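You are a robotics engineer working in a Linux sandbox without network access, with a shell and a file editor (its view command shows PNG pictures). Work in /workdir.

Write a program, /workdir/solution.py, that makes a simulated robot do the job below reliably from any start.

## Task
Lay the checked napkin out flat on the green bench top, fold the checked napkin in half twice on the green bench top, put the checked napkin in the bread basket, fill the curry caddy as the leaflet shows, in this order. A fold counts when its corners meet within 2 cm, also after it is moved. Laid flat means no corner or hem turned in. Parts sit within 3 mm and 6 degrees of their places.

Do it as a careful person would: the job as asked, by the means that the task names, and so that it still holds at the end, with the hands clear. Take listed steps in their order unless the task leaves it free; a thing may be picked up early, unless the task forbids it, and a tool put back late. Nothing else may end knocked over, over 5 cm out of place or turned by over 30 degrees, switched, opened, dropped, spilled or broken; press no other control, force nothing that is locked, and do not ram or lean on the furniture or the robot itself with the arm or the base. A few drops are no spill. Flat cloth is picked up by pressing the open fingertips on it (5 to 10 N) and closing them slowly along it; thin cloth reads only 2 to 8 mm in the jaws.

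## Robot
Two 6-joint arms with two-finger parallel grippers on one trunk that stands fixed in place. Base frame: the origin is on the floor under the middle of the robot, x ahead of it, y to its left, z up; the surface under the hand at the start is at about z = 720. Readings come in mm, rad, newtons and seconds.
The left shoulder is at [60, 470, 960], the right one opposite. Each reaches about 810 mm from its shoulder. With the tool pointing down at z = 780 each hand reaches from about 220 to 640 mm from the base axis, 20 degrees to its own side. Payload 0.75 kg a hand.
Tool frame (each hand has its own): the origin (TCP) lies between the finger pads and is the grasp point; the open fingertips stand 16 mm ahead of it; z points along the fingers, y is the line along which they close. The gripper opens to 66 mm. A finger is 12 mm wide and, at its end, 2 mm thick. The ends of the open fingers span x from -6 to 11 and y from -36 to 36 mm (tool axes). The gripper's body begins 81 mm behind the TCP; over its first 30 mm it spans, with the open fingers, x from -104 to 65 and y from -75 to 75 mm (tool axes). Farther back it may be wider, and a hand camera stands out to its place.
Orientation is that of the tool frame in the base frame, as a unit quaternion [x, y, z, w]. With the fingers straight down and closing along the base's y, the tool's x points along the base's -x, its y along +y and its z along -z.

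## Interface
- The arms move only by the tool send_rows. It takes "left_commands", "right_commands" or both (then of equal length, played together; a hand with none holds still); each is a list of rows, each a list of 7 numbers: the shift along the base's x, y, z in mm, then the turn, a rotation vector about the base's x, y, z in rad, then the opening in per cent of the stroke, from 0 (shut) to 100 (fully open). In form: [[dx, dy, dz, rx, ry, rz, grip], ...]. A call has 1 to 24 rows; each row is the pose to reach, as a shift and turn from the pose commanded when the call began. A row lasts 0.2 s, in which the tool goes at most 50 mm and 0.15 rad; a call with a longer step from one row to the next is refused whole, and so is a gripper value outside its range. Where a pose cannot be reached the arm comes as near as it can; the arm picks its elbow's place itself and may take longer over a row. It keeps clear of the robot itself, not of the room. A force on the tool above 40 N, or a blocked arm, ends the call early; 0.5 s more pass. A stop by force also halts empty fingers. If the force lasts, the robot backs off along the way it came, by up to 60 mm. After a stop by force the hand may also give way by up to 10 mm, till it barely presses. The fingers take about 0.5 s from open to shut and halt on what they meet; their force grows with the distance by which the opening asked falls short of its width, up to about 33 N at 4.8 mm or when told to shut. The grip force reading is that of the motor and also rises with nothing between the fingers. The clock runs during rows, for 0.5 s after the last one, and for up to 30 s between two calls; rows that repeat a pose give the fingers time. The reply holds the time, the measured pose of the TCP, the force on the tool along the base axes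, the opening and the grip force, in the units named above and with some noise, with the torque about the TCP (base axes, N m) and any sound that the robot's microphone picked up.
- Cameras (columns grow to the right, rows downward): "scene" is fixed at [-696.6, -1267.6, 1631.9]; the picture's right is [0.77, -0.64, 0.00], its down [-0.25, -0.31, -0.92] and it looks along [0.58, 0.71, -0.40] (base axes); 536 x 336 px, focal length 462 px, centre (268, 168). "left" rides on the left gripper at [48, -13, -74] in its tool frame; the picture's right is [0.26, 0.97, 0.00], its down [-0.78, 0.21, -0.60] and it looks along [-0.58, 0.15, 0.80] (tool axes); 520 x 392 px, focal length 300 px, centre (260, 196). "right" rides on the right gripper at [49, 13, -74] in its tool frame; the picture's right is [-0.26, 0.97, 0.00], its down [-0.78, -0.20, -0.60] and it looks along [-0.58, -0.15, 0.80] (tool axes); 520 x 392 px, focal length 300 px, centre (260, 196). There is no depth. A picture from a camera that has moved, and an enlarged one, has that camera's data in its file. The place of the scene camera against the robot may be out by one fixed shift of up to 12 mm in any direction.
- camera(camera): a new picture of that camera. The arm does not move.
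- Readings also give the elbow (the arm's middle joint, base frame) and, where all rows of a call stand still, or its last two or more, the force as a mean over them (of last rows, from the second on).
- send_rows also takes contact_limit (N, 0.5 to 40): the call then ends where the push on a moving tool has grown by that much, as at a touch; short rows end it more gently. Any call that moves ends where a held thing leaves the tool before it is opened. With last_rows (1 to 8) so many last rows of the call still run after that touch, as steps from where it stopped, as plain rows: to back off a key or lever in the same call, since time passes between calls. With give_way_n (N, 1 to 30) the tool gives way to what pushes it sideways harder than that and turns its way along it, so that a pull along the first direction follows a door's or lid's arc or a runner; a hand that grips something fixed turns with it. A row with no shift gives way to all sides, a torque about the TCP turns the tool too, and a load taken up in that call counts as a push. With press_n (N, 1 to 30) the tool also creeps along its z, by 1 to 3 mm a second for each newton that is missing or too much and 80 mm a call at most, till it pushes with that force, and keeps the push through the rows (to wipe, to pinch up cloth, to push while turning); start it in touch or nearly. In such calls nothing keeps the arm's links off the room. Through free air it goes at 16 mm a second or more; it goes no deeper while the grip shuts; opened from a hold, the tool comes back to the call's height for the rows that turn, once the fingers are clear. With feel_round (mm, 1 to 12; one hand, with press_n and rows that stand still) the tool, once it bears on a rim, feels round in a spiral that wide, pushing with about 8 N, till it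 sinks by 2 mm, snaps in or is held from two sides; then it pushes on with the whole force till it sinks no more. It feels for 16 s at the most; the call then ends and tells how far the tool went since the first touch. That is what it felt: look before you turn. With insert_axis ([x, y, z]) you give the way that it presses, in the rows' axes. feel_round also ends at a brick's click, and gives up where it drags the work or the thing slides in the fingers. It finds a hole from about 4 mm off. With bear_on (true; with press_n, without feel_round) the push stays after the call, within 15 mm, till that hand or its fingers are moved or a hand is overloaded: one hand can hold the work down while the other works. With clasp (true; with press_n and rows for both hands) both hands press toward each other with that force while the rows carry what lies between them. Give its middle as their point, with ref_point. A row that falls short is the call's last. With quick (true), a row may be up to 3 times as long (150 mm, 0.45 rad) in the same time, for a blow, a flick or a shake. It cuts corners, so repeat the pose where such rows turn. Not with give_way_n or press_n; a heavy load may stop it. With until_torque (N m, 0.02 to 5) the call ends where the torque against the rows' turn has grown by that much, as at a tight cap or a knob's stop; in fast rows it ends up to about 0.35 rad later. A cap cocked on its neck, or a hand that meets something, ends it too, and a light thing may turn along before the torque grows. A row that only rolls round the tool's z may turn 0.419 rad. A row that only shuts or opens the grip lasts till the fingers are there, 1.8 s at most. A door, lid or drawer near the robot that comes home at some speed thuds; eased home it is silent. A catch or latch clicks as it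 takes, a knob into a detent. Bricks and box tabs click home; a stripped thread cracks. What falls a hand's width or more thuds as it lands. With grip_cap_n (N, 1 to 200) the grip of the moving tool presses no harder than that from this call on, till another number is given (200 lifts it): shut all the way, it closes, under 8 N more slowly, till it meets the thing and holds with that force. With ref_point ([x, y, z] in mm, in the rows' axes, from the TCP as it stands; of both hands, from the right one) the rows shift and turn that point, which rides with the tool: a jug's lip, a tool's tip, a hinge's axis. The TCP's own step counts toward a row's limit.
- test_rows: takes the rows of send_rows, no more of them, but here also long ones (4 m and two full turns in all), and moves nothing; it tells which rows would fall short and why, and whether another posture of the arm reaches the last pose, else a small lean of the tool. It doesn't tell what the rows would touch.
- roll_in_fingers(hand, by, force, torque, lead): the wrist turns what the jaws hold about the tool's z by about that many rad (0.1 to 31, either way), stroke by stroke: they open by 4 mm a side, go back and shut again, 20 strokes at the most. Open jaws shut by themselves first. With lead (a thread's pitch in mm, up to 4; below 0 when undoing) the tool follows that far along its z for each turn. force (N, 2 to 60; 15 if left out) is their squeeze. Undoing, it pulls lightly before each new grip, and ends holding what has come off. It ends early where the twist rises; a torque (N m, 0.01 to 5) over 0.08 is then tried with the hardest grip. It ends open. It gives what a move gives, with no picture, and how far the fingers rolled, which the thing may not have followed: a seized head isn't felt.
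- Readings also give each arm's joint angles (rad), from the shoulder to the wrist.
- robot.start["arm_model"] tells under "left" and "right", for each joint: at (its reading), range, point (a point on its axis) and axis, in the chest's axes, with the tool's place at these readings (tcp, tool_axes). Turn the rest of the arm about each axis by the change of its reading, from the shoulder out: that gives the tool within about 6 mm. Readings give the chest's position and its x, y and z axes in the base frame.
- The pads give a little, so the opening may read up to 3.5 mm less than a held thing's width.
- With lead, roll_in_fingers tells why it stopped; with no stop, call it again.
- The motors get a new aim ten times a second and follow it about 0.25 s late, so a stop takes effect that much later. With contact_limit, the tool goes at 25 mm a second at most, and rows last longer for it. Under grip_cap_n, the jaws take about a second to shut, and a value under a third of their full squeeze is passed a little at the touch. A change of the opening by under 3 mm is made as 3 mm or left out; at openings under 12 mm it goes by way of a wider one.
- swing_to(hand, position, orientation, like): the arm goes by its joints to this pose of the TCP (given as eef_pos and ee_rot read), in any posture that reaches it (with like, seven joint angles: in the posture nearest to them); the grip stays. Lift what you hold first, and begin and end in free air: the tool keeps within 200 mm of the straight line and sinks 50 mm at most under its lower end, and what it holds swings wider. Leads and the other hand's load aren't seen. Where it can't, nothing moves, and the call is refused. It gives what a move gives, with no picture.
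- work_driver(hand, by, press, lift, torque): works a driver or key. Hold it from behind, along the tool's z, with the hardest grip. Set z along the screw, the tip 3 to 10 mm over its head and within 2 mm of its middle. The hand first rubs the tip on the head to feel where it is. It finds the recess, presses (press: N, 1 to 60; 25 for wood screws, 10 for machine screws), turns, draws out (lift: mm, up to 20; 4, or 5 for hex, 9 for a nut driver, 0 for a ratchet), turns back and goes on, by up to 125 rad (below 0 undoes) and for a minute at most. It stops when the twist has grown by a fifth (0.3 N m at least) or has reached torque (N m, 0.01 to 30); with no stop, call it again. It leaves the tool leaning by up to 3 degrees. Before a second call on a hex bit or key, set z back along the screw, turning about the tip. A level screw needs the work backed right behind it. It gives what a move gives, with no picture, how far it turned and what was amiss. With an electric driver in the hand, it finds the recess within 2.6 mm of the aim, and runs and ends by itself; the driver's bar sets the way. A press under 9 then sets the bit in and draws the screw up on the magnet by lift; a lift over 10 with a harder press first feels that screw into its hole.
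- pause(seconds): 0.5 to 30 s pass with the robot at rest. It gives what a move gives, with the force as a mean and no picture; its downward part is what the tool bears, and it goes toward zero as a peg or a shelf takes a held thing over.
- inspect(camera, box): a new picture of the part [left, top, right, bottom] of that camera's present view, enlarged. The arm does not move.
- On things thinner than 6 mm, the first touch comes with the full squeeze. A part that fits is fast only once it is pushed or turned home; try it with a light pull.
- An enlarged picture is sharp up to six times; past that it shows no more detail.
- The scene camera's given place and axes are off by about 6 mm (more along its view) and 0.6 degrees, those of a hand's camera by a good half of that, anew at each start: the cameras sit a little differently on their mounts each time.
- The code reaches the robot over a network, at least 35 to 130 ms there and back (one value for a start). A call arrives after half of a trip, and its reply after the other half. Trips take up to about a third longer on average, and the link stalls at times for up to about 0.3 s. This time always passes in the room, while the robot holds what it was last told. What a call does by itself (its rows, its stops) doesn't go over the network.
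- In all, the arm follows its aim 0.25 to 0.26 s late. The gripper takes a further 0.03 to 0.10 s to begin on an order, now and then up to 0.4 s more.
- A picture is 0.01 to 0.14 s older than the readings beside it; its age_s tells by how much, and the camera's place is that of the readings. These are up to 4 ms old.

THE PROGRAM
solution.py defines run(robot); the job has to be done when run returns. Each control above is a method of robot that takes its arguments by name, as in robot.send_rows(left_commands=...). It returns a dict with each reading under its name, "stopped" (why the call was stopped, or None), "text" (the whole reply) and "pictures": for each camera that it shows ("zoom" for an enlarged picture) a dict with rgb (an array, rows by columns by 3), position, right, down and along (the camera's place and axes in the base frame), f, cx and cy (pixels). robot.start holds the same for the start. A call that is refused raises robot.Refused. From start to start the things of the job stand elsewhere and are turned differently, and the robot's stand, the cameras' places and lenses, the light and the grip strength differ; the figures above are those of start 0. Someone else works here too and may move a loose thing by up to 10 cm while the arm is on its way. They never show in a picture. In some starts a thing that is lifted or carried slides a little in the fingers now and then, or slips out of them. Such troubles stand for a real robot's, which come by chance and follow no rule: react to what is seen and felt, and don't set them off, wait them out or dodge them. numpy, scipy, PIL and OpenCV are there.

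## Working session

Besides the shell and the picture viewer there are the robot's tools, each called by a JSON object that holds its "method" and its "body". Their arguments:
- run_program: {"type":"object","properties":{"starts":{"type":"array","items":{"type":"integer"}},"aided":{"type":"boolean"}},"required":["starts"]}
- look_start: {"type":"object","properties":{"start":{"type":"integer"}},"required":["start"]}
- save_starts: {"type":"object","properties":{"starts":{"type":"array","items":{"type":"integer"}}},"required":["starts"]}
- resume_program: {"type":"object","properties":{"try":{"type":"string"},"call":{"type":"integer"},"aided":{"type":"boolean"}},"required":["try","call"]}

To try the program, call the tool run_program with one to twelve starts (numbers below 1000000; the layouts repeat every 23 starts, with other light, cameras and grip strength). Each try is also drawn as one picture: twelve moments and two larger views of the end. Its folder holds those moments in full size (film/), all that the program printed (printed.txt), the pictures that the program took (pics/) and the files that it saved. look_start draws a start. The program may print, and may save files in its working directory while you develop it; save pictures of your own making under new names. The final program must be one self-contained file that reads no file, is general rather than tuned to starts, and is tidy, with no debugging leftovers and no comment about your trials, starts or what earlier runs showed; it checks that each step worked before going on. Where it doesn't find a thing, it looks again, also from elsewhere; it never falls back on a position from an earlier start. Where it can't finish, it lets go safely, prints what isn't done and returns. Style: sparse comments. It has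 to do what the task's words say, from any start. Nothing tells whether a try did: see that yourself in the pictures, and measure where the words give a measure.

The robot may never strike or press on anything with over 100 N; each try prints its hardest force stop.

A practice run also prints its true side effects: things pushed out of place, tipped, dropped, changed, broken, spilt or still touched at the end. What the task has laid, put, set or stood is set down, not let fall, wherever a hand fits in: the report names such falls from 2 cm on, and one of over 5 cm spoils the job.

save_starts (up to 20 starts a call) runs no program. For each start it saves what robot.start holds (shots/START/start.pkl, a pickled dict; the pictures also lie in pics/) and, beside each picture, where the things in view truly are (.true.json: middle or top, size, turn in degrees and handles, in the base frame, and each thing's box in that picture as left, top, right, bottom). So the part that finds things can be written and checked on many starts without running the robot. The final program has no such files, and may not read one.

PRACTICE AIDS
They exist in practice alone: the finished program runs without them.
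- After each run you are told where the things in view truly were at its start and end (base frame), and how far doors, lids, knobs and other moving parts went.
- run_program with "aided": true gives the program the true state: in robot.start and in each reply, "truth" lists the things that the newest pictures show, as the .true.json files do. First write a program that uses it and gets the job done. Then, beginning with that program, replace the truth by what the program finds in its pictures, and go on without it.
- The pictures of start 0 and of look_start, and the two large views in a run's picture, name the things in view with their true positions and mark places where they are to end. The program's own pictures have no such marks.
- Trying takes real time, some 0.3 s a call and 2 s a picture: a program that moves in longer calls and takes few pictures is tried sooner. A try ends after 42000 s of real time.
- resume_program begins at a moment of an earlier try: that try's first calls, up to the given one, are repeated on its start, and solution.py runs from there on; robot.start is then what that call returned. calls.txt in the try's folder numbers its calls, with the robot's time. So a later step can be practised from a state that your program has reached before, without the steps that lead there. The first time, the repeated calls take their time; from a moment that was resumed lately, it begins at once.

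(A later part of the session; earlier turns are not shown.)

```bash
cd /workdir; cat src/c_rig.py; cat src/z_main.py; cat exp/trace.py; cat exp/t19.py
```

```text
# ---------------------------------------------------------------- moving the hands

STROKE = 66.0
DOWN = {"insert_axis": [0, 0, -1]}
STAND_FRONT, STAND_TOP = 172.0, 885.0
HOME = {"left": (vec(340, 380, 900), tool(-0.4), STROKE), "right": (vec(340, -360, 900), tool(0.4), STROKE)}
# how far each joint trails its aim through friction
TRAIL = np.radians([0.33, 0.38, 0.25, 0.3, 0.2, 0.2])
STIFFNESS = vec(218, 218, 218, 115, 115, 115)


class Rig:
    """Moves the fingertips to true poses. A pose is (tip, rotation); openings are in mm."""

    def __init__(self, robot):
        self.robot = robot
        self.read = robot.start
        self.arms = {h: Arm(h) for h in HANDS}
        self.grip = {h: self.opening(h) for h in HANDS}
        self.way = {h: np.zeros(6) for h in HANDS}
        self.braced = {h: np.zeros(6) for h in HANDS}
        self.tint = {h: None for h in HANDS}

    def joints(self, h):
        r = Rotation.from_quat(self.read[h + "_ee_rot"]).as_matrix()
        return ik(h, np.asarray(self.read[h + "_eef_pos"], float), r)

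    def pose(self, h):
        p, r = self.arms[h].true(self.joints(h))
        return p + TIP * r[:, 2], r

    def opening(self, h):
        return self.read[h + "_opening"]

    def moment(self, h):
        return np.asarray(self.read[h + "_moment"], float)

    def time(self):
        return self.read["time_s"]

    def look(self, h, box=None):
        reply = self.robot.camera(camera=h) if box is None else self.robot.inspect(camera=h, box=box)
        view = View(self.arms[h], next(iter(reply["pictures"].values())), self.tint[h])
        if box is None:
            self.tint[h] = view.tint
        return view

    def send(self, rows, **options):
        self.read = self.robot.send_rows(**{h + "_commands": r for h, r in rows.items()}, **options)
        for h, r in rows.items():
            self.grip[h] = r[-1][6] * STROKE / 100
        return not self.read["stopped"] and "out of reach" not in self.read["text"]

    def set_grip(self, openings, rows=1, **options):
        """Opens or shuts the hands in place, evenly over so many rows."""
        return self.send({h: [[0.0] * 6 + [float(g)] for g in np.linspace(self.grip[h], to, rows + 1)[1:] * 100 / STROKE]
                          for h, to in openings.items()}, **options)

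    def nudge(self, steps):
        self.send({h: [[*step, self.grip[h] * 100 / STROKE]] for h, step in steps.items()})

    def follow(self, paths, **options):
        """Plays a list of (tip, rotation, opening) for each hand, one a row."""
        pace = 3.0 if options.get("quick") else 1.0
        while any(paths.values()):
            # a call's rows are turns from its first pose, so they must stay under half a turn
            count = min(next((i for i, p in enumerate(path[:24]) if norm(rotvec(p[1] @ path[0][1].T)) > 2.4), 24)
                        for path in paths.values())
            rows = {}
            for h, path in paths.items():
                q = self.joints(h)
                start = chain(h, q + TRAIL * self.way[h])
                rows[h] = []
                last = np.zeros(6)
                for tip, r, opening in path[:count]:
                    to = self.arms[h].reading_for(tip, r)
                    self.way[h] = np.clip(self.way[h] + (to - q) / 0.001, -1, 1)
                    q = to
                    aim = chain(h, q + TRAIL * self.way[h])
                    step = np.r_[aim[2] - start[2], rotvec(aim[5] @ start[5].T)] - last
                    last = last + step / max(1.0, norm(step[:3]) / 49.5 / pace, norm(step[3:]) / 0.148 / pace)
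                    rows[h].append([*map(float, last), float(np.clip(opening * 100 / STROKE, 0, 100))])
            if not self.send(rows, **options):
                return False
            paths = {h: path[count:] for h, path in paths.items()}
        return True

    def swing(self, goals, quick=True):
        """Takes the hands through free air by their joints, easing in and out."""
        ends = {h: (joints_at(h, *self.pose(h)), joints_at(h, *g[:2])) for h, g in goals.items()}
        share = np.linspace(0, 1, 9)
        speed = 0.0
        for h, (a, b) in ends.items():
            poses = [chain(h, a + (b - a) * t) for t in share]
            speed = max(speed, *[8 * max(norm(p[2] - q[2]) / 44, norm(rotvec(p[5] @ q[5].T)) / 0.13)
                                 for p, q in zip(poses, poses[1:])])
        steps = np.r_[0.5, np.ones(int(speed / (2.4 if quick else 1.0))), 0.5, 0.15]
        share = np.cumsum(steps) / steps.sum()
        paths = {h: [(*pose_at(h, a + (b - a) * t), (*goals[h], self.grip[h])[2]) for t in share]
                 for h, (a, b) in ends.items()}
        return self.follow(paths, quick=True)

    def move(self, goals, step=44.0, turn=0.13, **options):
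        """Takes each hand through its list of poses; a third item is the opening to reach."""
        paths = {h: [] for h in goals}
        at = {h: (*self.pose(h), self.grip[h]) for h in goals}
        for leg in zip(*goals.values()):
            to = {h: (*g, at[h][2])[:3] for h, g in zip(goals, leg)}
            spin = {h: rotvec(to[h][1] @ at[h][1].T) for h in goals}
            count = math.ceil(max(max((norm(to[h][0] - at[h][0] - TIP * (to[h][1] - at[h][1])[:, 2])) / step,
                                      norm(spin[h]) / turn, 0.1) for h in goals))
            for h in goals:
                (p0, r0, g0), (p1, _, g1) = at[h], to[h]
                paths[h] += [(p0 + (p1 - p0) * t, rot(spin[h] * t) @ r0, g0 + (g1 - g0) * t)
                             for t in np.arange(1, count + 1) / count]
            at = to
        return self.follow(paths, **options)

    def go(self, h, *poses, **options):
        return self.move({h: poses}, **options)

    def settle(self, h, tip, r, within):
        """Goes to a pose and corrects what the soft joints leave over."""
        for _ in range(3):
            if not self.go(h, (tip, r)):
                return False
            if norm(self.pose(h)[0] - tip) < within:
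                break
        return True

    def glide(self, h, tip, r, heights):
        """Comes down to a pose at a slant, in ever shorter steps, so that no joint has to turn back."""
        slant = rz(bearing(h, tip)) @ vec(-0.35, 0.3, 1)
        for height in heights:
            self.go(h, (tip + height * slant, r))

    def touch(self, hands, force, rows=6):
        """Lowers the fingertips till they press with that force."""
        self.set_grip({h: self.grip[h] for h in hands}, rows, press_n=force, **DOWN)

    def press(self, hands, force):
        """Presses straight down on both fingertips; the aim is turned against the way the soft joints give."""
        rows = {}
        for h in hands:
            q = self.joints(h)
            now = chain(h, q)
            lever = vec(*[chain(h, q + step)[2][2] - now[2][2] for step in np.eye(6) * 0.001])
            aim = chain(h, q - force * lever / STIFFNESS)
            self.braced[h] = brace = np.r_[aim[2] - now[2], rotvec(aim[5] @ now[5].T)]
            rows[h] = [[*(brace * t * vec(1, 1, 0, 1, 1, 1)), self.grip[h] * 100 / STROKE] for t in (0, 0.15, 0.4, 0.6, 0.8, 1)]
        self.send(rows, press_n=force, **DOWN)

    def ease(self, hands, steps, **options):
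        """Ends a press by steps of (share of it taken back, rise, opening)."""
        before = {h: self.joints(h) for h in hands}
        done = self.send({h: [[*(vec(0, 0, rise, 0, 0, 0) - self.braced[h] * t), opening * 100 / STROKE]
                              for t, rise, opening in steps] for h in hands}, **options)
        for h in hands:
            self.way[h] = np.clip((self.joints(h) - before[h]) / 0.001, -1, 1)
            self.braced[h] = np.zeros(6)
        return done

    def lift(self, hands, height):
        self.ease(hands, [(t, height * up, self.grip[hands[0]]) for t, up in ((0.6, 0), (1, 0.2), (1, 0.6), (1, 1))])

    def let_go(self):
        """Lowers what the hands still hold till it bears on something, and opens them."""
        holding = [h for h in HANDS if self.grip[h] < 10 and self.opening(h) > 0.7]
        if holding:
            self.move({h: [(above(p, min(p[2] - BENCH, 90)), r)] for h in holding for p, r in [self.pose(h)]}, step=30)
            self.touch(holding, 3, 24)
        self.set_grip({h: STROKE for h in HANDS})

    def home(self, hands=HANDS):
        self.rise(HANDS, 125)
        self.part()
        away = {h: HOME[h] for h in hands if norm(self.pose(h)[0] - HOME[h][0]) > 30}
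        if away:
            self.swing(away)

    def part(self):
        """Takes the hands away from each other, so that they can swing freely."""
        poses = {h: self.pose(h) for h in HANDS}
        if hands_apart(*poses.values()) < 60:
            self.move({h: [(p + 70 * unit(shoulder(h) - p), r)] for h, (p, r) in poses.items()})

    def rise(self, hands, height):
        poses = {h: self.pose(h) for h in hands}
        low = {h: [(above(p, height), r)] for h, (p, r) in poses.items() if p[2] < BENCH + height - 25}
        if low:
            self.move(low)


# balls that cover a hand: place from the fingertips in tool axes, and radius
BALLS = np.array([[x, y, -120, 30] for x in (-76, -20, 37) for y in (-47, 0, 47)]
                 + [[3, y, z, 22] for y in (-18, 18) for z in (-30, -70)] + [[0, 0, -170, 55], [0, 0, -220, 55]], float)


def joints_at(h, tip, r):
    return ik(h, tip - TIP * r[:, 2], r)


def pose_at(h, q):
    c = chain(h, q)
    return c[2] + TIP * c[5][:, 2], c[5]


def hand_balls(h, tip, r):
    elbow, wrist = chain(h, joints_at(h, tip, r))[:2]
    forearm = [[*(wrist + (elbow - wrist) * t), 45] for t in (0.25, 0.5, 0.75, 1)]
    return np.vstack([np.c_[tip + BALLS[:, :3] @ r.T, BALLS[:, 3]], forearm])


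def hands_apart(left, right):
    a, b = hand_balls("left", *left[:2]), hand_balls("right", *right[:2])
    return float((np.linalg.norm(a[:, None, :3] - b[:, :3], axis=2) - a[:, 3:] - b[:, 3]).min())


def can_reach(h, tip, r, spare=0.0):
    """Whether the joints allow the pose and the hand stays off the robot's own stand."""
    balls = tip + BALLS[:, :3] @ r.T
    off_stand = np.maximum(balls[:, 0] - STAND_FRONT, balls[:, 2] - STAND_TOP) > BALLS[:, 3]
    return bool(off_stand.all()) and reachable(h, tip - TIP * r[:, 2], r, spare)


def viewpoint(h, xy, height, yaws=None, elbow=0.0):
    """A pose from which the camera sees xy between the fingers, as nearly from above as it can."""
    shift, turn = nominal_mount(h)
    ray = turn @ unit(vec(0.07 * SIDE[h], 0, 1))
    toward = bearing(h, xy)
    for back in np.arange(0, 1.3, 0.08):
        eye = above(xy - heading(toward) * back * height, height)
        for yaw in toward - SIDE[h] * vec(0.6, 1.2, 1.8) if yaws is None else yaws:
            axis = np.cross(tool(yaw) @ ray, unit(above(xy) - eye))
            r = rot(unit(axis) * math.asin(norm(axis))) @ tool(yaw)
            tip = eye - r @ shift + TIP * r[:, 2]
            if can_reach(h, tip, r) and joints_at(h, tip, r)[2] > elbow:
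                return tip, r, STROKE
    raise Failed("a place on the bench is out of the cameras' reach")


# ---------------------------------------------------------------- the job

# fingertips and attitude of each hand for the first look round
SURVEY = ((((300, 450, 1085), 0, -0.35), ((300, -220, 1085), 0.5, -0.15)),
          (((400, 480, 1005), 0.9, -0.3), ((335, 25, 1065), 1.2, 0.45)),
          (((300, 330, 1045), -0.5, -0.25), ((280, -40, 965), 0.6, 0.1)),
          (((280, 440, 1135), -0.2, -0.2), ((276, -138, 1195), 1.73, 0.2, 0.06)),
          (((275, 190, 1190), -0.09, 0.31, -1.93), ((350, -300, 1085), 0.9, -0.3)),
          (((388, 75, 1230), 1.24, 0.92, -1.62), ((330, -330, 985), 0.2, -0.3)))


def survey(rig):
    """Looks over the bench with both hands and fits the arms to the pictures."""
    views = [rig.look(h) for h in HANDS]
    for shift in ((0, 0, 0), (30, 50, -40), (20, -50, -60)):
        for stop in SURVEY:
            rig.swing({h: (vec(*s[0]) + shift, tool(*s[1:]), STROKE) for h, s in zip(HANDS, stop)})
            views += [rig.look(h) for h in HANDS]
        parts, basket = calibrate(rig.arms, views)
        if basket is not None and all(("ring", c) in parts for c in COLOURS):
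            return Bench(views, parts, basket)
    raise Failed("the basket or the caddy was not found")


STEPS = ("laying the napkin flat", "the first fold", "the second fold", "putting the napkin in the basket", "filling the caddy")


def run(robot):
    rig, napkin = Rig(robot), None
    try:
        bench = survey(rig)
        parts = Parts(rig, bench)
        napkin = Napkin(rig, bench, parts, Basket(rig, bench))
        napkin.put_away()
        rig.home(["right"])
        parts.fill_caddy()
        print("The job is done.")
    except Exception as trouble:
        print("Stopped: %s. Not done: %s." % (trouble, ", ".join(STEPS[napkin.steps_done if napkin else 0:])))
        with contextlib.suppress(robot.Refused):
            rig.let_go()
    with contextlib.suppress(robot.Refused):
        rig.home()

import sys, os, pickle, time
START = int(os.getcwd().split('start')[-1].split('_')[0]) if 'start' in os.getcwd() else -1
class Tee:
    def __init__(s): s.f=open('log.txt','w')
    def write(s,x): s.f.write(x); s.f.flush()
    def flush(s): pass
np.set_printoptions(precision=1,suppress=True,linewidth=250)
STACK=[]
class Spy:
    def __init__(s,robot): s.r=robot; s.start=robot.start; s.Refused=robot.Refused; s.log=[]; s.n=0; s.tag=''; s.truth=robot.start.get('truth'); s.t=robot.start.get('time_s',0); s.T={}; s.fmax=0; s.times=[]; s.t0=time.time()
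    def __getattr__(s,name):
        def call(**k):
            if s.t>G.get('limit',1e9): G['limit']=1e9; raise TimeUp
            t0=time.time(); r=getattr(s.r,name)(**k); s.n+=1; s.last=r
            s.times.append((s.n,name,'.'.join(STACK[-2:]),r.get('time_s',s.t)-s.t,time.time()-t0)); s.t=r.get('time_s',s.t)
            if r.get('truth'): s.truth=r['truth']; s.T.update({t['name']:t for t in s.truth})
            for p in (r.get('pictures') or {}).values():
                p=dict(p); rgb=p.pop('rgb'); p['jpg']=cv2.imencode('.png',np.asarray(rgb,np.uint8))[1]
                p.update(cam=k.get('camera'),truth=r.get('truth'),tag=s.tag or '.'.join(STACK[-2:]),n=s.n,t=s.t); s.log.append(p)
            if name=='send_rows':
                extra=[l[:260] for l in r['text'].split('\n') if l and not l.startswith(('time_s','left_','right_','chest','left joints','right joints','stops so far','head pan'))]
                if extra: print('   ! call',s.n,'t=%.1f'%s.t,'.'.join(STACK[-2:]),extra)
            return r
        return call
G={}
def brief(x):
    if isinstance(x,Cloth): return 'Cloth(%.2f)'%x.area
    if isinstance(x,dict): return '{'+' '.join(f'{brief(k)}:{brief(v)}' for k,v in x.items())+'}'
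    if isinstance(x,(tuple,list)): return '('+' '.join(map(brief,x))+')'
    if isinstance(x,(float,np.floating)): return '%.2f'%x
    if isinstance(x,np.ndarray): return str(x) if x.size<5 else 'M'
    return str(x) if isinstance(x,(str,int,bool,np.bool_,type(None))) else '_'
def traced(cls,name,after=None,quiet=False):
    f=getattr(cls,name)
    def w(self,*a,**k):
        spy=G['spy']; STACK.append(name); n0=spy.n; r='EXC'
        try: r=f(self,*a,**k); return r
        finally:
            if not quiet: print(' '*len(STACK)+f'{name} #{n0}-{spy.n} t={spy.t:.0f}',brief(a)[:150],'->',brief(r)[:200])
            if after: after(self,a,r)
            STACK.pop()
    setattr(cls,name,w)
def napkin_truth(tag=''):
    for t in G['spy'].truth or []:
        if 'own_corners' in t:
            C=np.array(t['own_corners'],float); d=lambda i,j:int(norm(C[i]-C[j]))
            print('NAP',tag,'#%d'%G['spy'].n,(C-vec(0,0,720)).astype(int).tolist(),t['lies_open'],'top',t['top_z']-720,'sides',[d(i,i-3) for i in range(4)],'diag',d(0,2),d(1,3))
def scene(tag,c=None,r=260):
    spy=G['spy']; old,spy.tag=spy.tag,tag
    if 'scene' not in G: G['scene']=spy.start.get('pictures',{}).get('scene') or spy.camera(camera='scene')['pictures']['scene']
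    p=G['scene']; X=(vec(400,30,860) if c is None else c)-p['position']; z=X@p['along']; u=p['cx']+p['f']*(X@p['right'])/z; v=p['cy']+p['f']*(X@p['down'])/z; k=p['f']*r/z
    spy.inspect(camera='scene',box=[int(x) for x in (max(0,u-k*1.33),max(0,v-k),min(536,u+k*1.33),min(336,v+k))]); spy.tag=old; napkin_truth(tag)
def snap(tag,hands=HANDS):
    spy=G['spy']; old,spy.tag=spy.tag,tag
    for h in hands: spy.camera(camera=h)
    spy.tag=old
def show(tag,hands=HANDS):
    g=G['rig']; print('   ',tag,*[f"{h[0]} {g.pose(h)[0]-vec(0,0,720)} F{np.array(g.read.get(h+'_mean force',g.read[h+'_force']))} o{g.opening(h)}" for h in hands])
def part_truth(key):
    for n,t in G['spy'].T.items():
        w=n.split()
        if (w[-1],w[0])==tuple(key): return np.r_[t['centre'][:2],t['centre'][2]-720]
def save_state():
    g=G['rig']; pickle.dump(dict(x={h:g.arms[h].x for h in HANDS},bench=dict(G['bench'].__dict__,cloth=None) if 'bench' in G else None,extra=G.get('extra')),open('state.pkl','wb'))
def load_state(rig,path):
    S=pickle.load(open(path,'rb')); b=Bench.__new__(Bench); b.__dict__=S['bench']
    for h in HANDS: rig.arms[h].x=S['x'][h]
    b.right_end=float(MAP[0,(b.to_wall[0]>0).argmax(),1])
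    G['bench']=b; G['extra']=S.get('extra'); return b
def run(robot):
    sys.stdout=Tee(); G['spy']=Spy(robot); G['rig']=rig=Rig(G['spy'])
    try: body(rig)
    except BaseException:
        import traceback; traceback.print_exc(file=sys.stdout); print('EXCEPTION',file=sys.stderr)
    save_state(); pickle.dump(G['spy'].log,open('log.pkl','wb')); pickle.dump(G['spy'].times,open('times.pkl','wb')); print('END t=%.0f real %.0f'%(G['spy'].t,time.time()-G['spy'].t0))
class TimeUp(BaseException): pass
def true3():
    return np.array([t['own_corners'] for t in G['spy'].T.values() if 'own_corners' in t][0],float)
def aided(): return any('own_corners' in t for t in G['spy'].T.values())
def spread_of():
    if not aided(): return None
    C=true3(); return sorted(int(norm(C[i]-C[j])) for i in range(4) for j in range(i))
def pairs(tag):
    if not aided(): return
    C=true3(); i=min(((0,1),(2,3)),((0,3),(1,2)),key=lambda q:sum(norm(C[a]-C[b]) for a,b in q))
    print('PAIRS',tag,*[f'{(C[a]-vec(0,0,720)).astype(int)} d{(C[b]-C[a]).astype(int)} {norm(C[a]-C[b]):.0f} |' for a,b in i],'D',spread_of())
for n in ('search','pick','move_aside','seat','aim','sits','park','find_caddy','set_down'): traced(Parts,n)
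for n in ('find','slide'): traced(Basket,n)
traced(Napkin,'look',lambda s,a,r:(napkin_truth('look'),None if isinstance(r,str) else print('     seen',r.corners().round().astype(int).tolist(),'box',np.linalg.norm(r.sides(),axis=1),'lengths',r.lengths(),'bite %.1f'%r.bite(),'D',spread_of())))
for n in ('pull','make_room','lay','first_fold','second_fold','stow','drop','save','end_hold','is_stowed'): traced(Napkin,n)
traced(Napkin,'unfold',lambda s,a,r:print('     widest %.2f stalled %d'%(s.widest,s.stalled)),quiet=True)
def up(s,a,r): print('     spots',brief(s.spots),'leans',brief(s.leans),'floor',brief(s.floor)); show('up',s.hands); snap('up',s.hands); napkin_truth('up')
traced(Hold,'pinch',up,quiet=True)
traced(Hold,'stretch',lambda s,a,r:(print('     gap %.0f'%s.gap),scene('hang')),quiet=True)
traced(Rig,'press',lambda s,a,r:(show('touch',a[0]),print('     M',*[G['rig'].read[h+'_moment'] for h in a[0]])),quiet=True)
traced(Cloth,'weave_shift')
traced(Hold,'fling',lambda s,a,r:(show('landed',s.hands),snap('landed',s.hands[-1:]),napkin_truth('landed'),pairs('landed') if len(a[3])<7 else 0),quiet=True)
traced(Hold,'topple',lambda s,a,r:(scene('toppled',vec(420,20,750),190),pairs('toppled')),quiet=True)
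traced(Hold,'slide',lambda s,a,r:(print('     leans',brief(s.leans)),show('slid',s.hands)))
traced(Hold,'iron',quiet=True)
_iron=Hold.iron
def iron(s,way):
    pass
    _iron(s,way)
Hold.iron=iron
MOCK='mock' in os.getcwd()
def tilts(s): return ' '.join('%.2f'%math.asin(G['rig'].pose(h)[1][:2,2]@heading(s.facing)) for h in s.hands)
def quad(tag,s,pic='right'):
    snap(tag,[pic]); C=true3(); a=heading(s.facing); L=np.c_[-C[:,:2]@a,C[:,:2]@perp(a),C[:,2]-720]; L[:,:2]-=L[:,:2].mean(0)
    print('QUAD %-10s'%tag,'len',L[:,0].round().astype(int),'lat',L[:,1].round().astype(int),'z',L[:,2].round().astype(int),'D',spread_of()[-1],'tilt',tilts(s),'#%d'%G['spy'].n)
_on=Napkin.on_midline
def on(s,hold,cloth):
    snap('shut'); show('shut'); C=true3()[:,:2]; a=heading(hold.facing); ok=_on(s,hold,cloth); flat=cloth.area>.8
    K=C[np.argsort(C@perp(a))]; e=[]
    for h,k in (('right',K[:2]),('left',K[2:])):
        d=np.sort(((k if flat else C)-s.rig.pose(h)[0][:2])@a); e.append(d)
    C0=G['C0']; mv=(C-C0)@a; lat=np.argsort(np.argsort(C0@perp(a)))>1; far=(C0-hold.middle)@a>0
    if flat: m=[(mv[(lat==k)&~far].mean(),mv[(lat==k)&far].mean()) for k in (1,0)]
    else: m=[(mv[~far].mean(),mv[far].mean())]
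    good=all(abs(n+f+6)<20 and n-f<54 for n,f in m)
    print('MID','flat' if flat else 'half','moves(L,R)',np.round(m).tolist(),'mv',mv.round(),'dist',np.round(e).tolist(),'jaws',ok,'good',good)
    G.setdefault('extra',[]).append(dict(n=G['spy'].n,spots=hold.spots,dye=cloth.dye.astype(np.float16),mask=cloth.mask,tips={h:s.rig.pose(h) for h in HANDS},m=m,C=true3(),C0=C0))
    return ok and good
Napkin.on_midline=on
_tm=Napkin.take_midline
def tm(s,hold,cloth,force):
    G['C0']=true3()[:,:2]; print('     spots',brief(hold.spots)); return _tm(s,hold,cloth,force)
Napkin.take_midline=tm
traced(Napkin,'smooth_corner')
def path(end,facing,P): return [(end-heading(facing)*d,z,facing,t) for d,z,t in P]
def with_tilt(P,t): return tuple((d,z,max(t,-.55) if z<20 else t) for d,z,_ in P)
DRAG=((150,185,0),(150,152,0),(118,122,0),(82,88,0),(45,50,0),(20,26,0),(0,12,0))
TREE=((165,185,0),(160,152,0),(115,147,0),(78,130,0),(46,106,0),(22,75,0),(7,40,0),(0,12,0))
def rehang(s,end,facing,t):
    s.carry(*path(end,facing,((40,70,t),(85,130,t),(110,190,t))),step=30); G['spy'].pause(seconds=1.0)
_fling=Hold.fling
def fling(s,end,facing,way,P,Ld):
    if not s.turned: return _fling(s,end,facing,way,P,Ld)
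    G['spy'].pause(seconds=1.0); quad('hang',s); _fling(s,end,facing,way,P,Ld); quad('fling',s)
    if spread_of()[-1]>33 and not MOCK: return
    rehang(s,end,facing,-.85); quad('hang-.85',s); _fling(s,end,facing,way,with_tilt(P,-.85),with_tilt(Ld,-.7)); quad('fling-.85',s)
    for name,Q,t in (('drag-.3',DRAG,-.3),('drag-.85',DRAG,-.85),('tree-.3',TREE,-.3),('tree-.85',TREE,-.85)):
        rehang(s,end,facing,t); s.carry(*path(end,facing,with_tilt(Q,t)),step=24); quad(name,s)
    rehang(s,end,facing,-.2); _fling(s,end,facing,way,P,Ld); quad('fling',s)
    poses=[s.poses(*q) for q in path(end,facing,((20,70,-.3),(20,14,-.4),(20,70,-.3),(20,14,-.4),(20,70,-.3),(-10,14,-.4),(-10,14,-.4)))]
    s.rig.follow({h:[(*p[h],0) for p in poses] for h in s.hands},quick=True); quad('shaken',s)
    poses=[s.poses(*q) for q in path(end,facing,((60,16,-.4),(60,16,-.4),(-15,14,-.4),(-15,14,-.4)))]
    s.carry(*path(end,facing,((40,50,-.4),)),step=24)
    s.rig.follow({h:[(*p[h],0) for p in poses[2:]] for h in s.hands},quick=True); quad('jerked',s)
    s.carry(*path(end,facing,((-15,8,-.55),)),step=24)
Hold.fling=fling
_carry=Hold.carry
def carry(s,*stops,**k):
    if len(stops)==len(STOWING)+1 and k.get('step')==16:
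        m,f=s.middle,s.facing; quad('scooped',s)
        for name,Q,t in (('s-drag',DRAG,-.75),('s-tree',TREE,-.75),('s-drag-1.1',DRAG,-1.1)):
            _carry(s,*path(m,f,((35,70,t),(95,130,t),(135,195,t))),step=24); G['spy'].pause(seconds=1.0); quad('s-hang',s,'scene')
            _carry(s,*path(m,f,[(d,z+8,max(t,-.72) if z<30 else t) for d,z,_ in Q]),step=24); quad(name,s)
    _carry(s,*stops,**k)
Hold.carry=carry
def body(rig):
    G['bench']=bench=survey(rig); spy=G['spy']; print('survey t=%.0f'%spy.t,len(bench.parts),bench.front,bench.work,bench.basket); save_state()
    parts=Parts(rig,bench); nap=Napkin(rig,bench,parts,Basket(rig,bench))
    G['limit']=680
    nap.put_away(); print('STOWED t=%.0f'%spy.t); pairs('end')
    rig.home(['right']); parts.fill_caddy(); rig.home(); print('DONE')
```

```bash
cd /workdir; cat src/e_cloth.py; cat exp/t18.py; cat tools/last.sh tools/tex.py
```

```text
# ---------------------------------------------------------------- seeing the napkin

FINE = 2.0
GRID = np.dstack(np.meshgrid(np.arange(120, 740, FINE), np.arange(-500, 440, FINE), indexing="ij"))
CHECK = 35.0
PINCH = 60.0
HEM_INSET = 41.0
CORNER_GAP = 15.0


def on_grid(field, xy, outside=0.0):
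    return sample(field, (np.asarray(xy)[..., ::-1] - GRID[0, 0, ::-1]) / FINE, outside)


def stripes(local, dye):
    """Strength and phase of the stripes along each axis, as complex numbers."""
    phase = local * 2 * math.pi / CHECK
    fit = np.linalg.lstsq(np.c_[np.cos(phase), np.sin(phase), np.ones(len(phase))], dye, rcond=None)[0]
    return fit[:2] + 1j * fit[2:4]


def side_by_side(middle, facing, gap):
    return {h: (middle - SIDE[h] * perp(heading(facing)) * gap / 2, facing) for h in HANDS}


def between(left, right):
    """The middle, facing and gap of a pair of points."""
    return (left + right) / 2, angle(-perp(left - right)), norm(left - right)


class Cloth:
    """The napkin's outline and weave as seen from above; earlier views count first."""

    def __init__(self, views, bench, height=2.0):
        cover, self.dye = np.zeros((2, *GRID.shape[:2]), np.float32)
        self.unseen = np.ones(GRID.shape[:2], bool)
        for v in views:
            uv = v.pixels(GRID, height)
            new = self.unseen & (sample(v.free, uv) > 0.99)
            cover[new] = sample(v.mask("napkin"), uv)[new]
            self.dye[new] = 1 - np.exp(-sample(v.a, uv)[new])
            self.unseen &= ~new
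        mask = (cover > 0.5) & (on_map(bench.to_leaflet, GRID) > 6) & (bench.to_caddy(GRID) > 4)
        mask &= GRID[..., 0] > bench.front - 8
        for key in set(LOOSE) & set(bench.parts):
            for xy in (bench.parts[key], views[0].onto(views[0].pixels(bench.parts[key], ROUND[key[0]][1]), height)):
                mask &= np.linalg.norm(GRID - xy, axis=2) > 27
        mask = cv2.morphologyEx(mask.astype(np.uint8), cv2.MORPH_CLOSE, disc(3))
        self.mask = ndimage.binary_fill_holes(largest(opened(mask, 3), self.dye > 0.55))
        self.points = GRID[self.mask]
        self.area = len(self.points) * FINE ** 2 / NAPKIN ** 2
        self.found = self.area > 0.06
        if not self.found:
            return
        self.middle = self.points.mean(0)
        self.depth = FINE * (ndimage.distance_transform_edt(self.mask) - ndimage.distance_transform_edt(~self.mask))
        line = max(cv2.findContours(self.mask.astype(np.uint8), cv2.RETR_EXTERNAL, cv2.CHAIN_APPROX_NONE)[0], key=len)
        self.outline = GRID[line[:, 0, 1], line[:, 0, 0]]
        hidden = on_grid(cv2.dilate((self.unseen & (GRID[..., 0] > bench.front + 8)).astype(np.uint8), disc(5)), self.outline) > 0
        self.hidden = self.outline[hidden].mean(0) if hidden.sum() > 3 else None

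    def distance(self, xy):
        return -on_grid(self.depth, xy, -999.0)

    def hem_likeness(self, edge, inward):
        """How much the weave inside each edge point looks like flat cloth that ends in a hem there."""
        deep, along = [g.ravel() for g in np.meshgrid(np.arange(3, 72, 3.0), np.arange(-18, 19, 3.0))]
        across = inward[:, ::-1] * vec(-1, 1)
        xy = edge[:, None] + deep[:, None] * inward[:, None] + along[:, None] * across[:, None]
        dye = on_grid(self.dye, xy)
        dye -= dye.mean(1, keepdims=True)
        rows, columns = [dye @ np.exp(2j * math.pi * u / CHECK) / len(u) for u in (deep, along)]
        flat = np.clip(4 * abs(rows) * abs(columns) / (dye.var(1) + 1e-6) / 0.8, 0, 1)
        # a hem runs along the middle of a stripe
        return flat, flat * np.cos(np.angle(rows)) ** 4

    def holds(self):
        """Places to pinch just inside the outline: edge point, inward direction, flatness and hem likeness."""
        line = ndimage.gaussian_filter1d(self.outline, 1.0, axis=0, mode="wrap")
        along = np.roll(line, -7, 0) - np.roll(line, 7, 0)
        inward = along[:, ::-1] * vec(-1, 1) / (np.linalg.norm(along, axis=1, keepdims=True) + 1e-9)
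        inward *= np.sign((self.distance(line - 5 * inward) - self.distance(line + 5 * inward)).sum())
        edge, inward = (line - inward * FINE / 2)[::2], inward[::2]
        tips = [edge + inward * (HEM_INSET + k * PINCH / 2) for k in (-1, 0, 1)]
        fits = (self.distance(tips[0]) < -7) & (self.distance(tips[1]) < -14) & (self.distance(tips[2]) < -12)
        edge, inward = edge[fits], inward[fits]
        return (edge, inward, *self.hem_likeness(edge, inward))

    def patch(self, xy, facing):
        """Points of the cloth round xy, along and across `facing` and on the bench."""
        local = np.dstack(np.meshgrid(*[np.arange(-44, 45, 2.0)] * 2)).reshape(-1, 2)
        points = xy + local @ rz(facing)[:2, :2].T
        keep = self.distance(points) < -8
        return local[keep], points[keep]

    def weave_shift(self, view, xy, facing):
        """How far the checks round xy lie, in a close picture, from where they were seen from above."""
        local, points = self.patch(xy, facing)
        uv = view.pixels(points, 2)
        keep = sample(view.free, uv) > 0.99
        if keep.sum() < 250:
            return np.zeros(2)
        near, far = [stripes(local[keep], dye[keep]) for dye in (1 - np.exp(-sample(view.a, uv)), on_grid(self.dye, points))]
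        return rz(facing)[:2, :2] @ np.angle(near / far) * CHECK / (2 * math.pi)

    def midline(self, facing, gap):
        """Spots that far apart on the line that halves the napkin across `facing`; it runs along a stripe's edge."""
        corners = self.corners()
        corners = corners[np.argsort(corners @ perp(heading(facing)))]
        middle, facing, _ = between(corners[2:].mean(0), corners[:2].mean(0))
        spots = side_by_side(middle, facing, gap)
        waves = {h: stripes(local, on_grid(self.dye, points))[0] for h in HANDS for local, points in [self.patch(*spots[h])]}
        edge = 1j * math.copysign(1, sum(waves.values()).imag)
        return {h: (xy + heading(facing) * np.angle(waves[h] / edge) * CHECK / (2 * math.pi), facing) for h, (xy, _) in spots.items()}

    def box(self):
        """Corners of the smallest rectangle round the napkin."""
        (x, y), (a, b), turn = cv2.minAreaRect(self.outline.astype(np.float32))
        return cv2.boxPoints(((x, y), (a + FINE, b + FINE), turn)).astype(float)

    def sides(self):
        box = self.box()
        return sorted([box[1] - box[0], box[2] - box[1]], key=norm)

    def turn(self):
        return angle(self.sides()[1])

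    def reach(self, start, ahead):
        """How far the cloth goes on from a point on it."""
        steps = np.arange(0, 250.0)
        return float(np.argmax(self.distance(start + np.outer(steps, ahead)) > 0))

    def corner(self, near, inward):
        """Where the edges meet that run from near there along the rows of `inward`, and how far off the cloth stays."""
        local = (self.outline - near) @ inward.T
        local = local[(local < 80).all(1)]
        if not len(local):
            return None
        xy = near + (local.min(0) - FINE / 2) @ inward
        return xy, float(self.distance(xy))

    def corners(self):
        box = self.box()
        found = [self.corner(box[i], np.array([unit(box[i - k] - box[i]) for k in (1, 3)])) for i in range(4)]
        return np.array([c[0] if c else xy for c, xy in zip(found, box)])

    def lengths(self):
        corners = self.corners()
        return np.sort(np.linalg.norm(corners - np.roll(corners, 1, 0), axis=1))

    def bite(self):
        """How deep the worst gap in a corner or an edge is."""
        corners = self.corners()
        return float(self.distance(np.linspace(corners, np.roll(corners, 1, 0), 40)).max())

    def is_flat(self):
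        return self.area > 0.97 and self.lengths()[0] > NAPKIN - 6 and self.bite() < CORNER_GAP

    def is_folded(self, length):
        """Whether the layers lie on each other as a rectangle that long and half a napkin wide."""
        wide, long = map(norm, self.sides())
        return bool(NAPKIN / 2 - 12 < wide < NAPKIN / 2 + (12 if length > 300 else 17) and length - 12 < long < length + 21
                    and (self.distance(self.box()) < 24).all())
_carry=Hold.carry
def tilts(s): print('     tilts',*['%.2f'%math.asin(G['rig'].pose(h)[1][:2,2]@heading(s.facing)) for h in s.hands])
def carry(s,*stops,**k):
    if len(stops)==len(EVEN_LANDING) and k.get('step')==19:
        snap('flung',['right']); pairs('flung'); _carry(s,*stops[:2],**k); tilts(s); stops=stops[2:]
    if len(stops)==len(STOWING)+1 and k.get('step')==16 and START%2:
        m,f=s.middle,s.facing; a=heading(f)
        _carry(s,(m-40*a,70,f,-.9),(m-110*a,130,f,-1.),step=20); snap('peeled',['right']); pairs('peeled')
        _carry(s,(m-75*a,90,f,-1.),(m-40*a,52,f,-.9),(m-5*a,28,f,-.7),step=20); snap('relaid',['right']); pairs('relaid')
    _carry(s,*stops,**k)
Hold.carry=carry
traced(Hold,'scoop',lambda s,a,r:(show('scooped',s.hands),snap('scooped',s.hands),pairs('scooped')))
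def body(rig):
    G['bench']=bench=survey(rig); spy=G['spy']; print('survey t=%.0f'%spy.t,len(bench.parts),bench.front,bench.work,bench.basket); save_state()
    parts=Parts(rig,bench); nap=Napkin(rig,bench,parts,Basket(rig,bench))
    G['limit']=600
    nap.put_away(); print('STOWED t=%.0f'%spy.t); pairs('end')
    rig.home(['right']); parts.fill_caddy(); rig.home(); print('DONE')
#!/bin/bash
cd /workdir; date; for d in $(ls -d runs/*/ | tail -n $1); do echo "== $d"; grep -E "${2:-VARIANT|LV|shut|MID|QUAD|Error|Slipped|END|NAP look}" $d/log.txt | cut -c1-${3:-140}; done
import sys; sys.path.insert(0,'/workdir/tools')
from dev import *
out=[];ims=[]
for s in (0,1,2,3,4,6,7,9,10,13,18,21):
    for c,T,q,v in looks('runs/044_start%d'%s):
        if not c.found or c.area<0.93: continue
        C=np.array(T['own_corners'],float); sides=[norm(C[i]-C[i-3]) for i in range(4)]
        print(s,q['n'],'open',T['lies_open'],'z',(C[:,2]-720).astype(int),'top',T['top_z']-720,'true',np.sort(sides).round(),'| area %.2f'%c.area,c.lengths().round(),'bite %.0f'%c.bite(),c.is_flat(),'hid' if c.hidden is not None else '')
        out.append((s,q['n'],c,T))
pickle.dump([(s,n,c.dye,c.mask,c.corners(),T) for s,n,c,T in out],open('/tmp/flat.pkl','wb'))
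for s,n,c,T in out:
    if T['lies_open']<0.97: continue
    C=np.array(T['own_corners'],float)[:,:2]; u,w=np.meshgrid(np.linspace(-.06,1.06,230),np.linspace(-.06,1.06,230)); u=u[...,None];w=w[...,None]
    xy=C[0]*(1-u)*(1-w)+C[1]*u*(1-w)+C[2]*u*w+C[3]*(1-u)*w
    im=(np.clip(on_grid(c.dye,xy),0,1)*255).astype(np.uint8); im=cv2.cvtColor(im,cv2.COLOR_GRAY2BGR); im[on_grid(c.mask.astype(np.float32),xy)<.5]=(60,120,60)
    im[115,::3]=(0,0,255); im[::3,115]=(0,0,255); cv2.putText(im,'%d#%d %s'%(s,n,'ok' if c.is_flat() else ''),(5,12),0,.45,(0,255,255),1); ims.append(im)
while len(ims)%6: ims.append(ims[0]*0)
cv2.imwrite('view/a.png',np.vstack([np.hstack(ims[i:i+6]) for i in range(0,len(ims),6)]))
```

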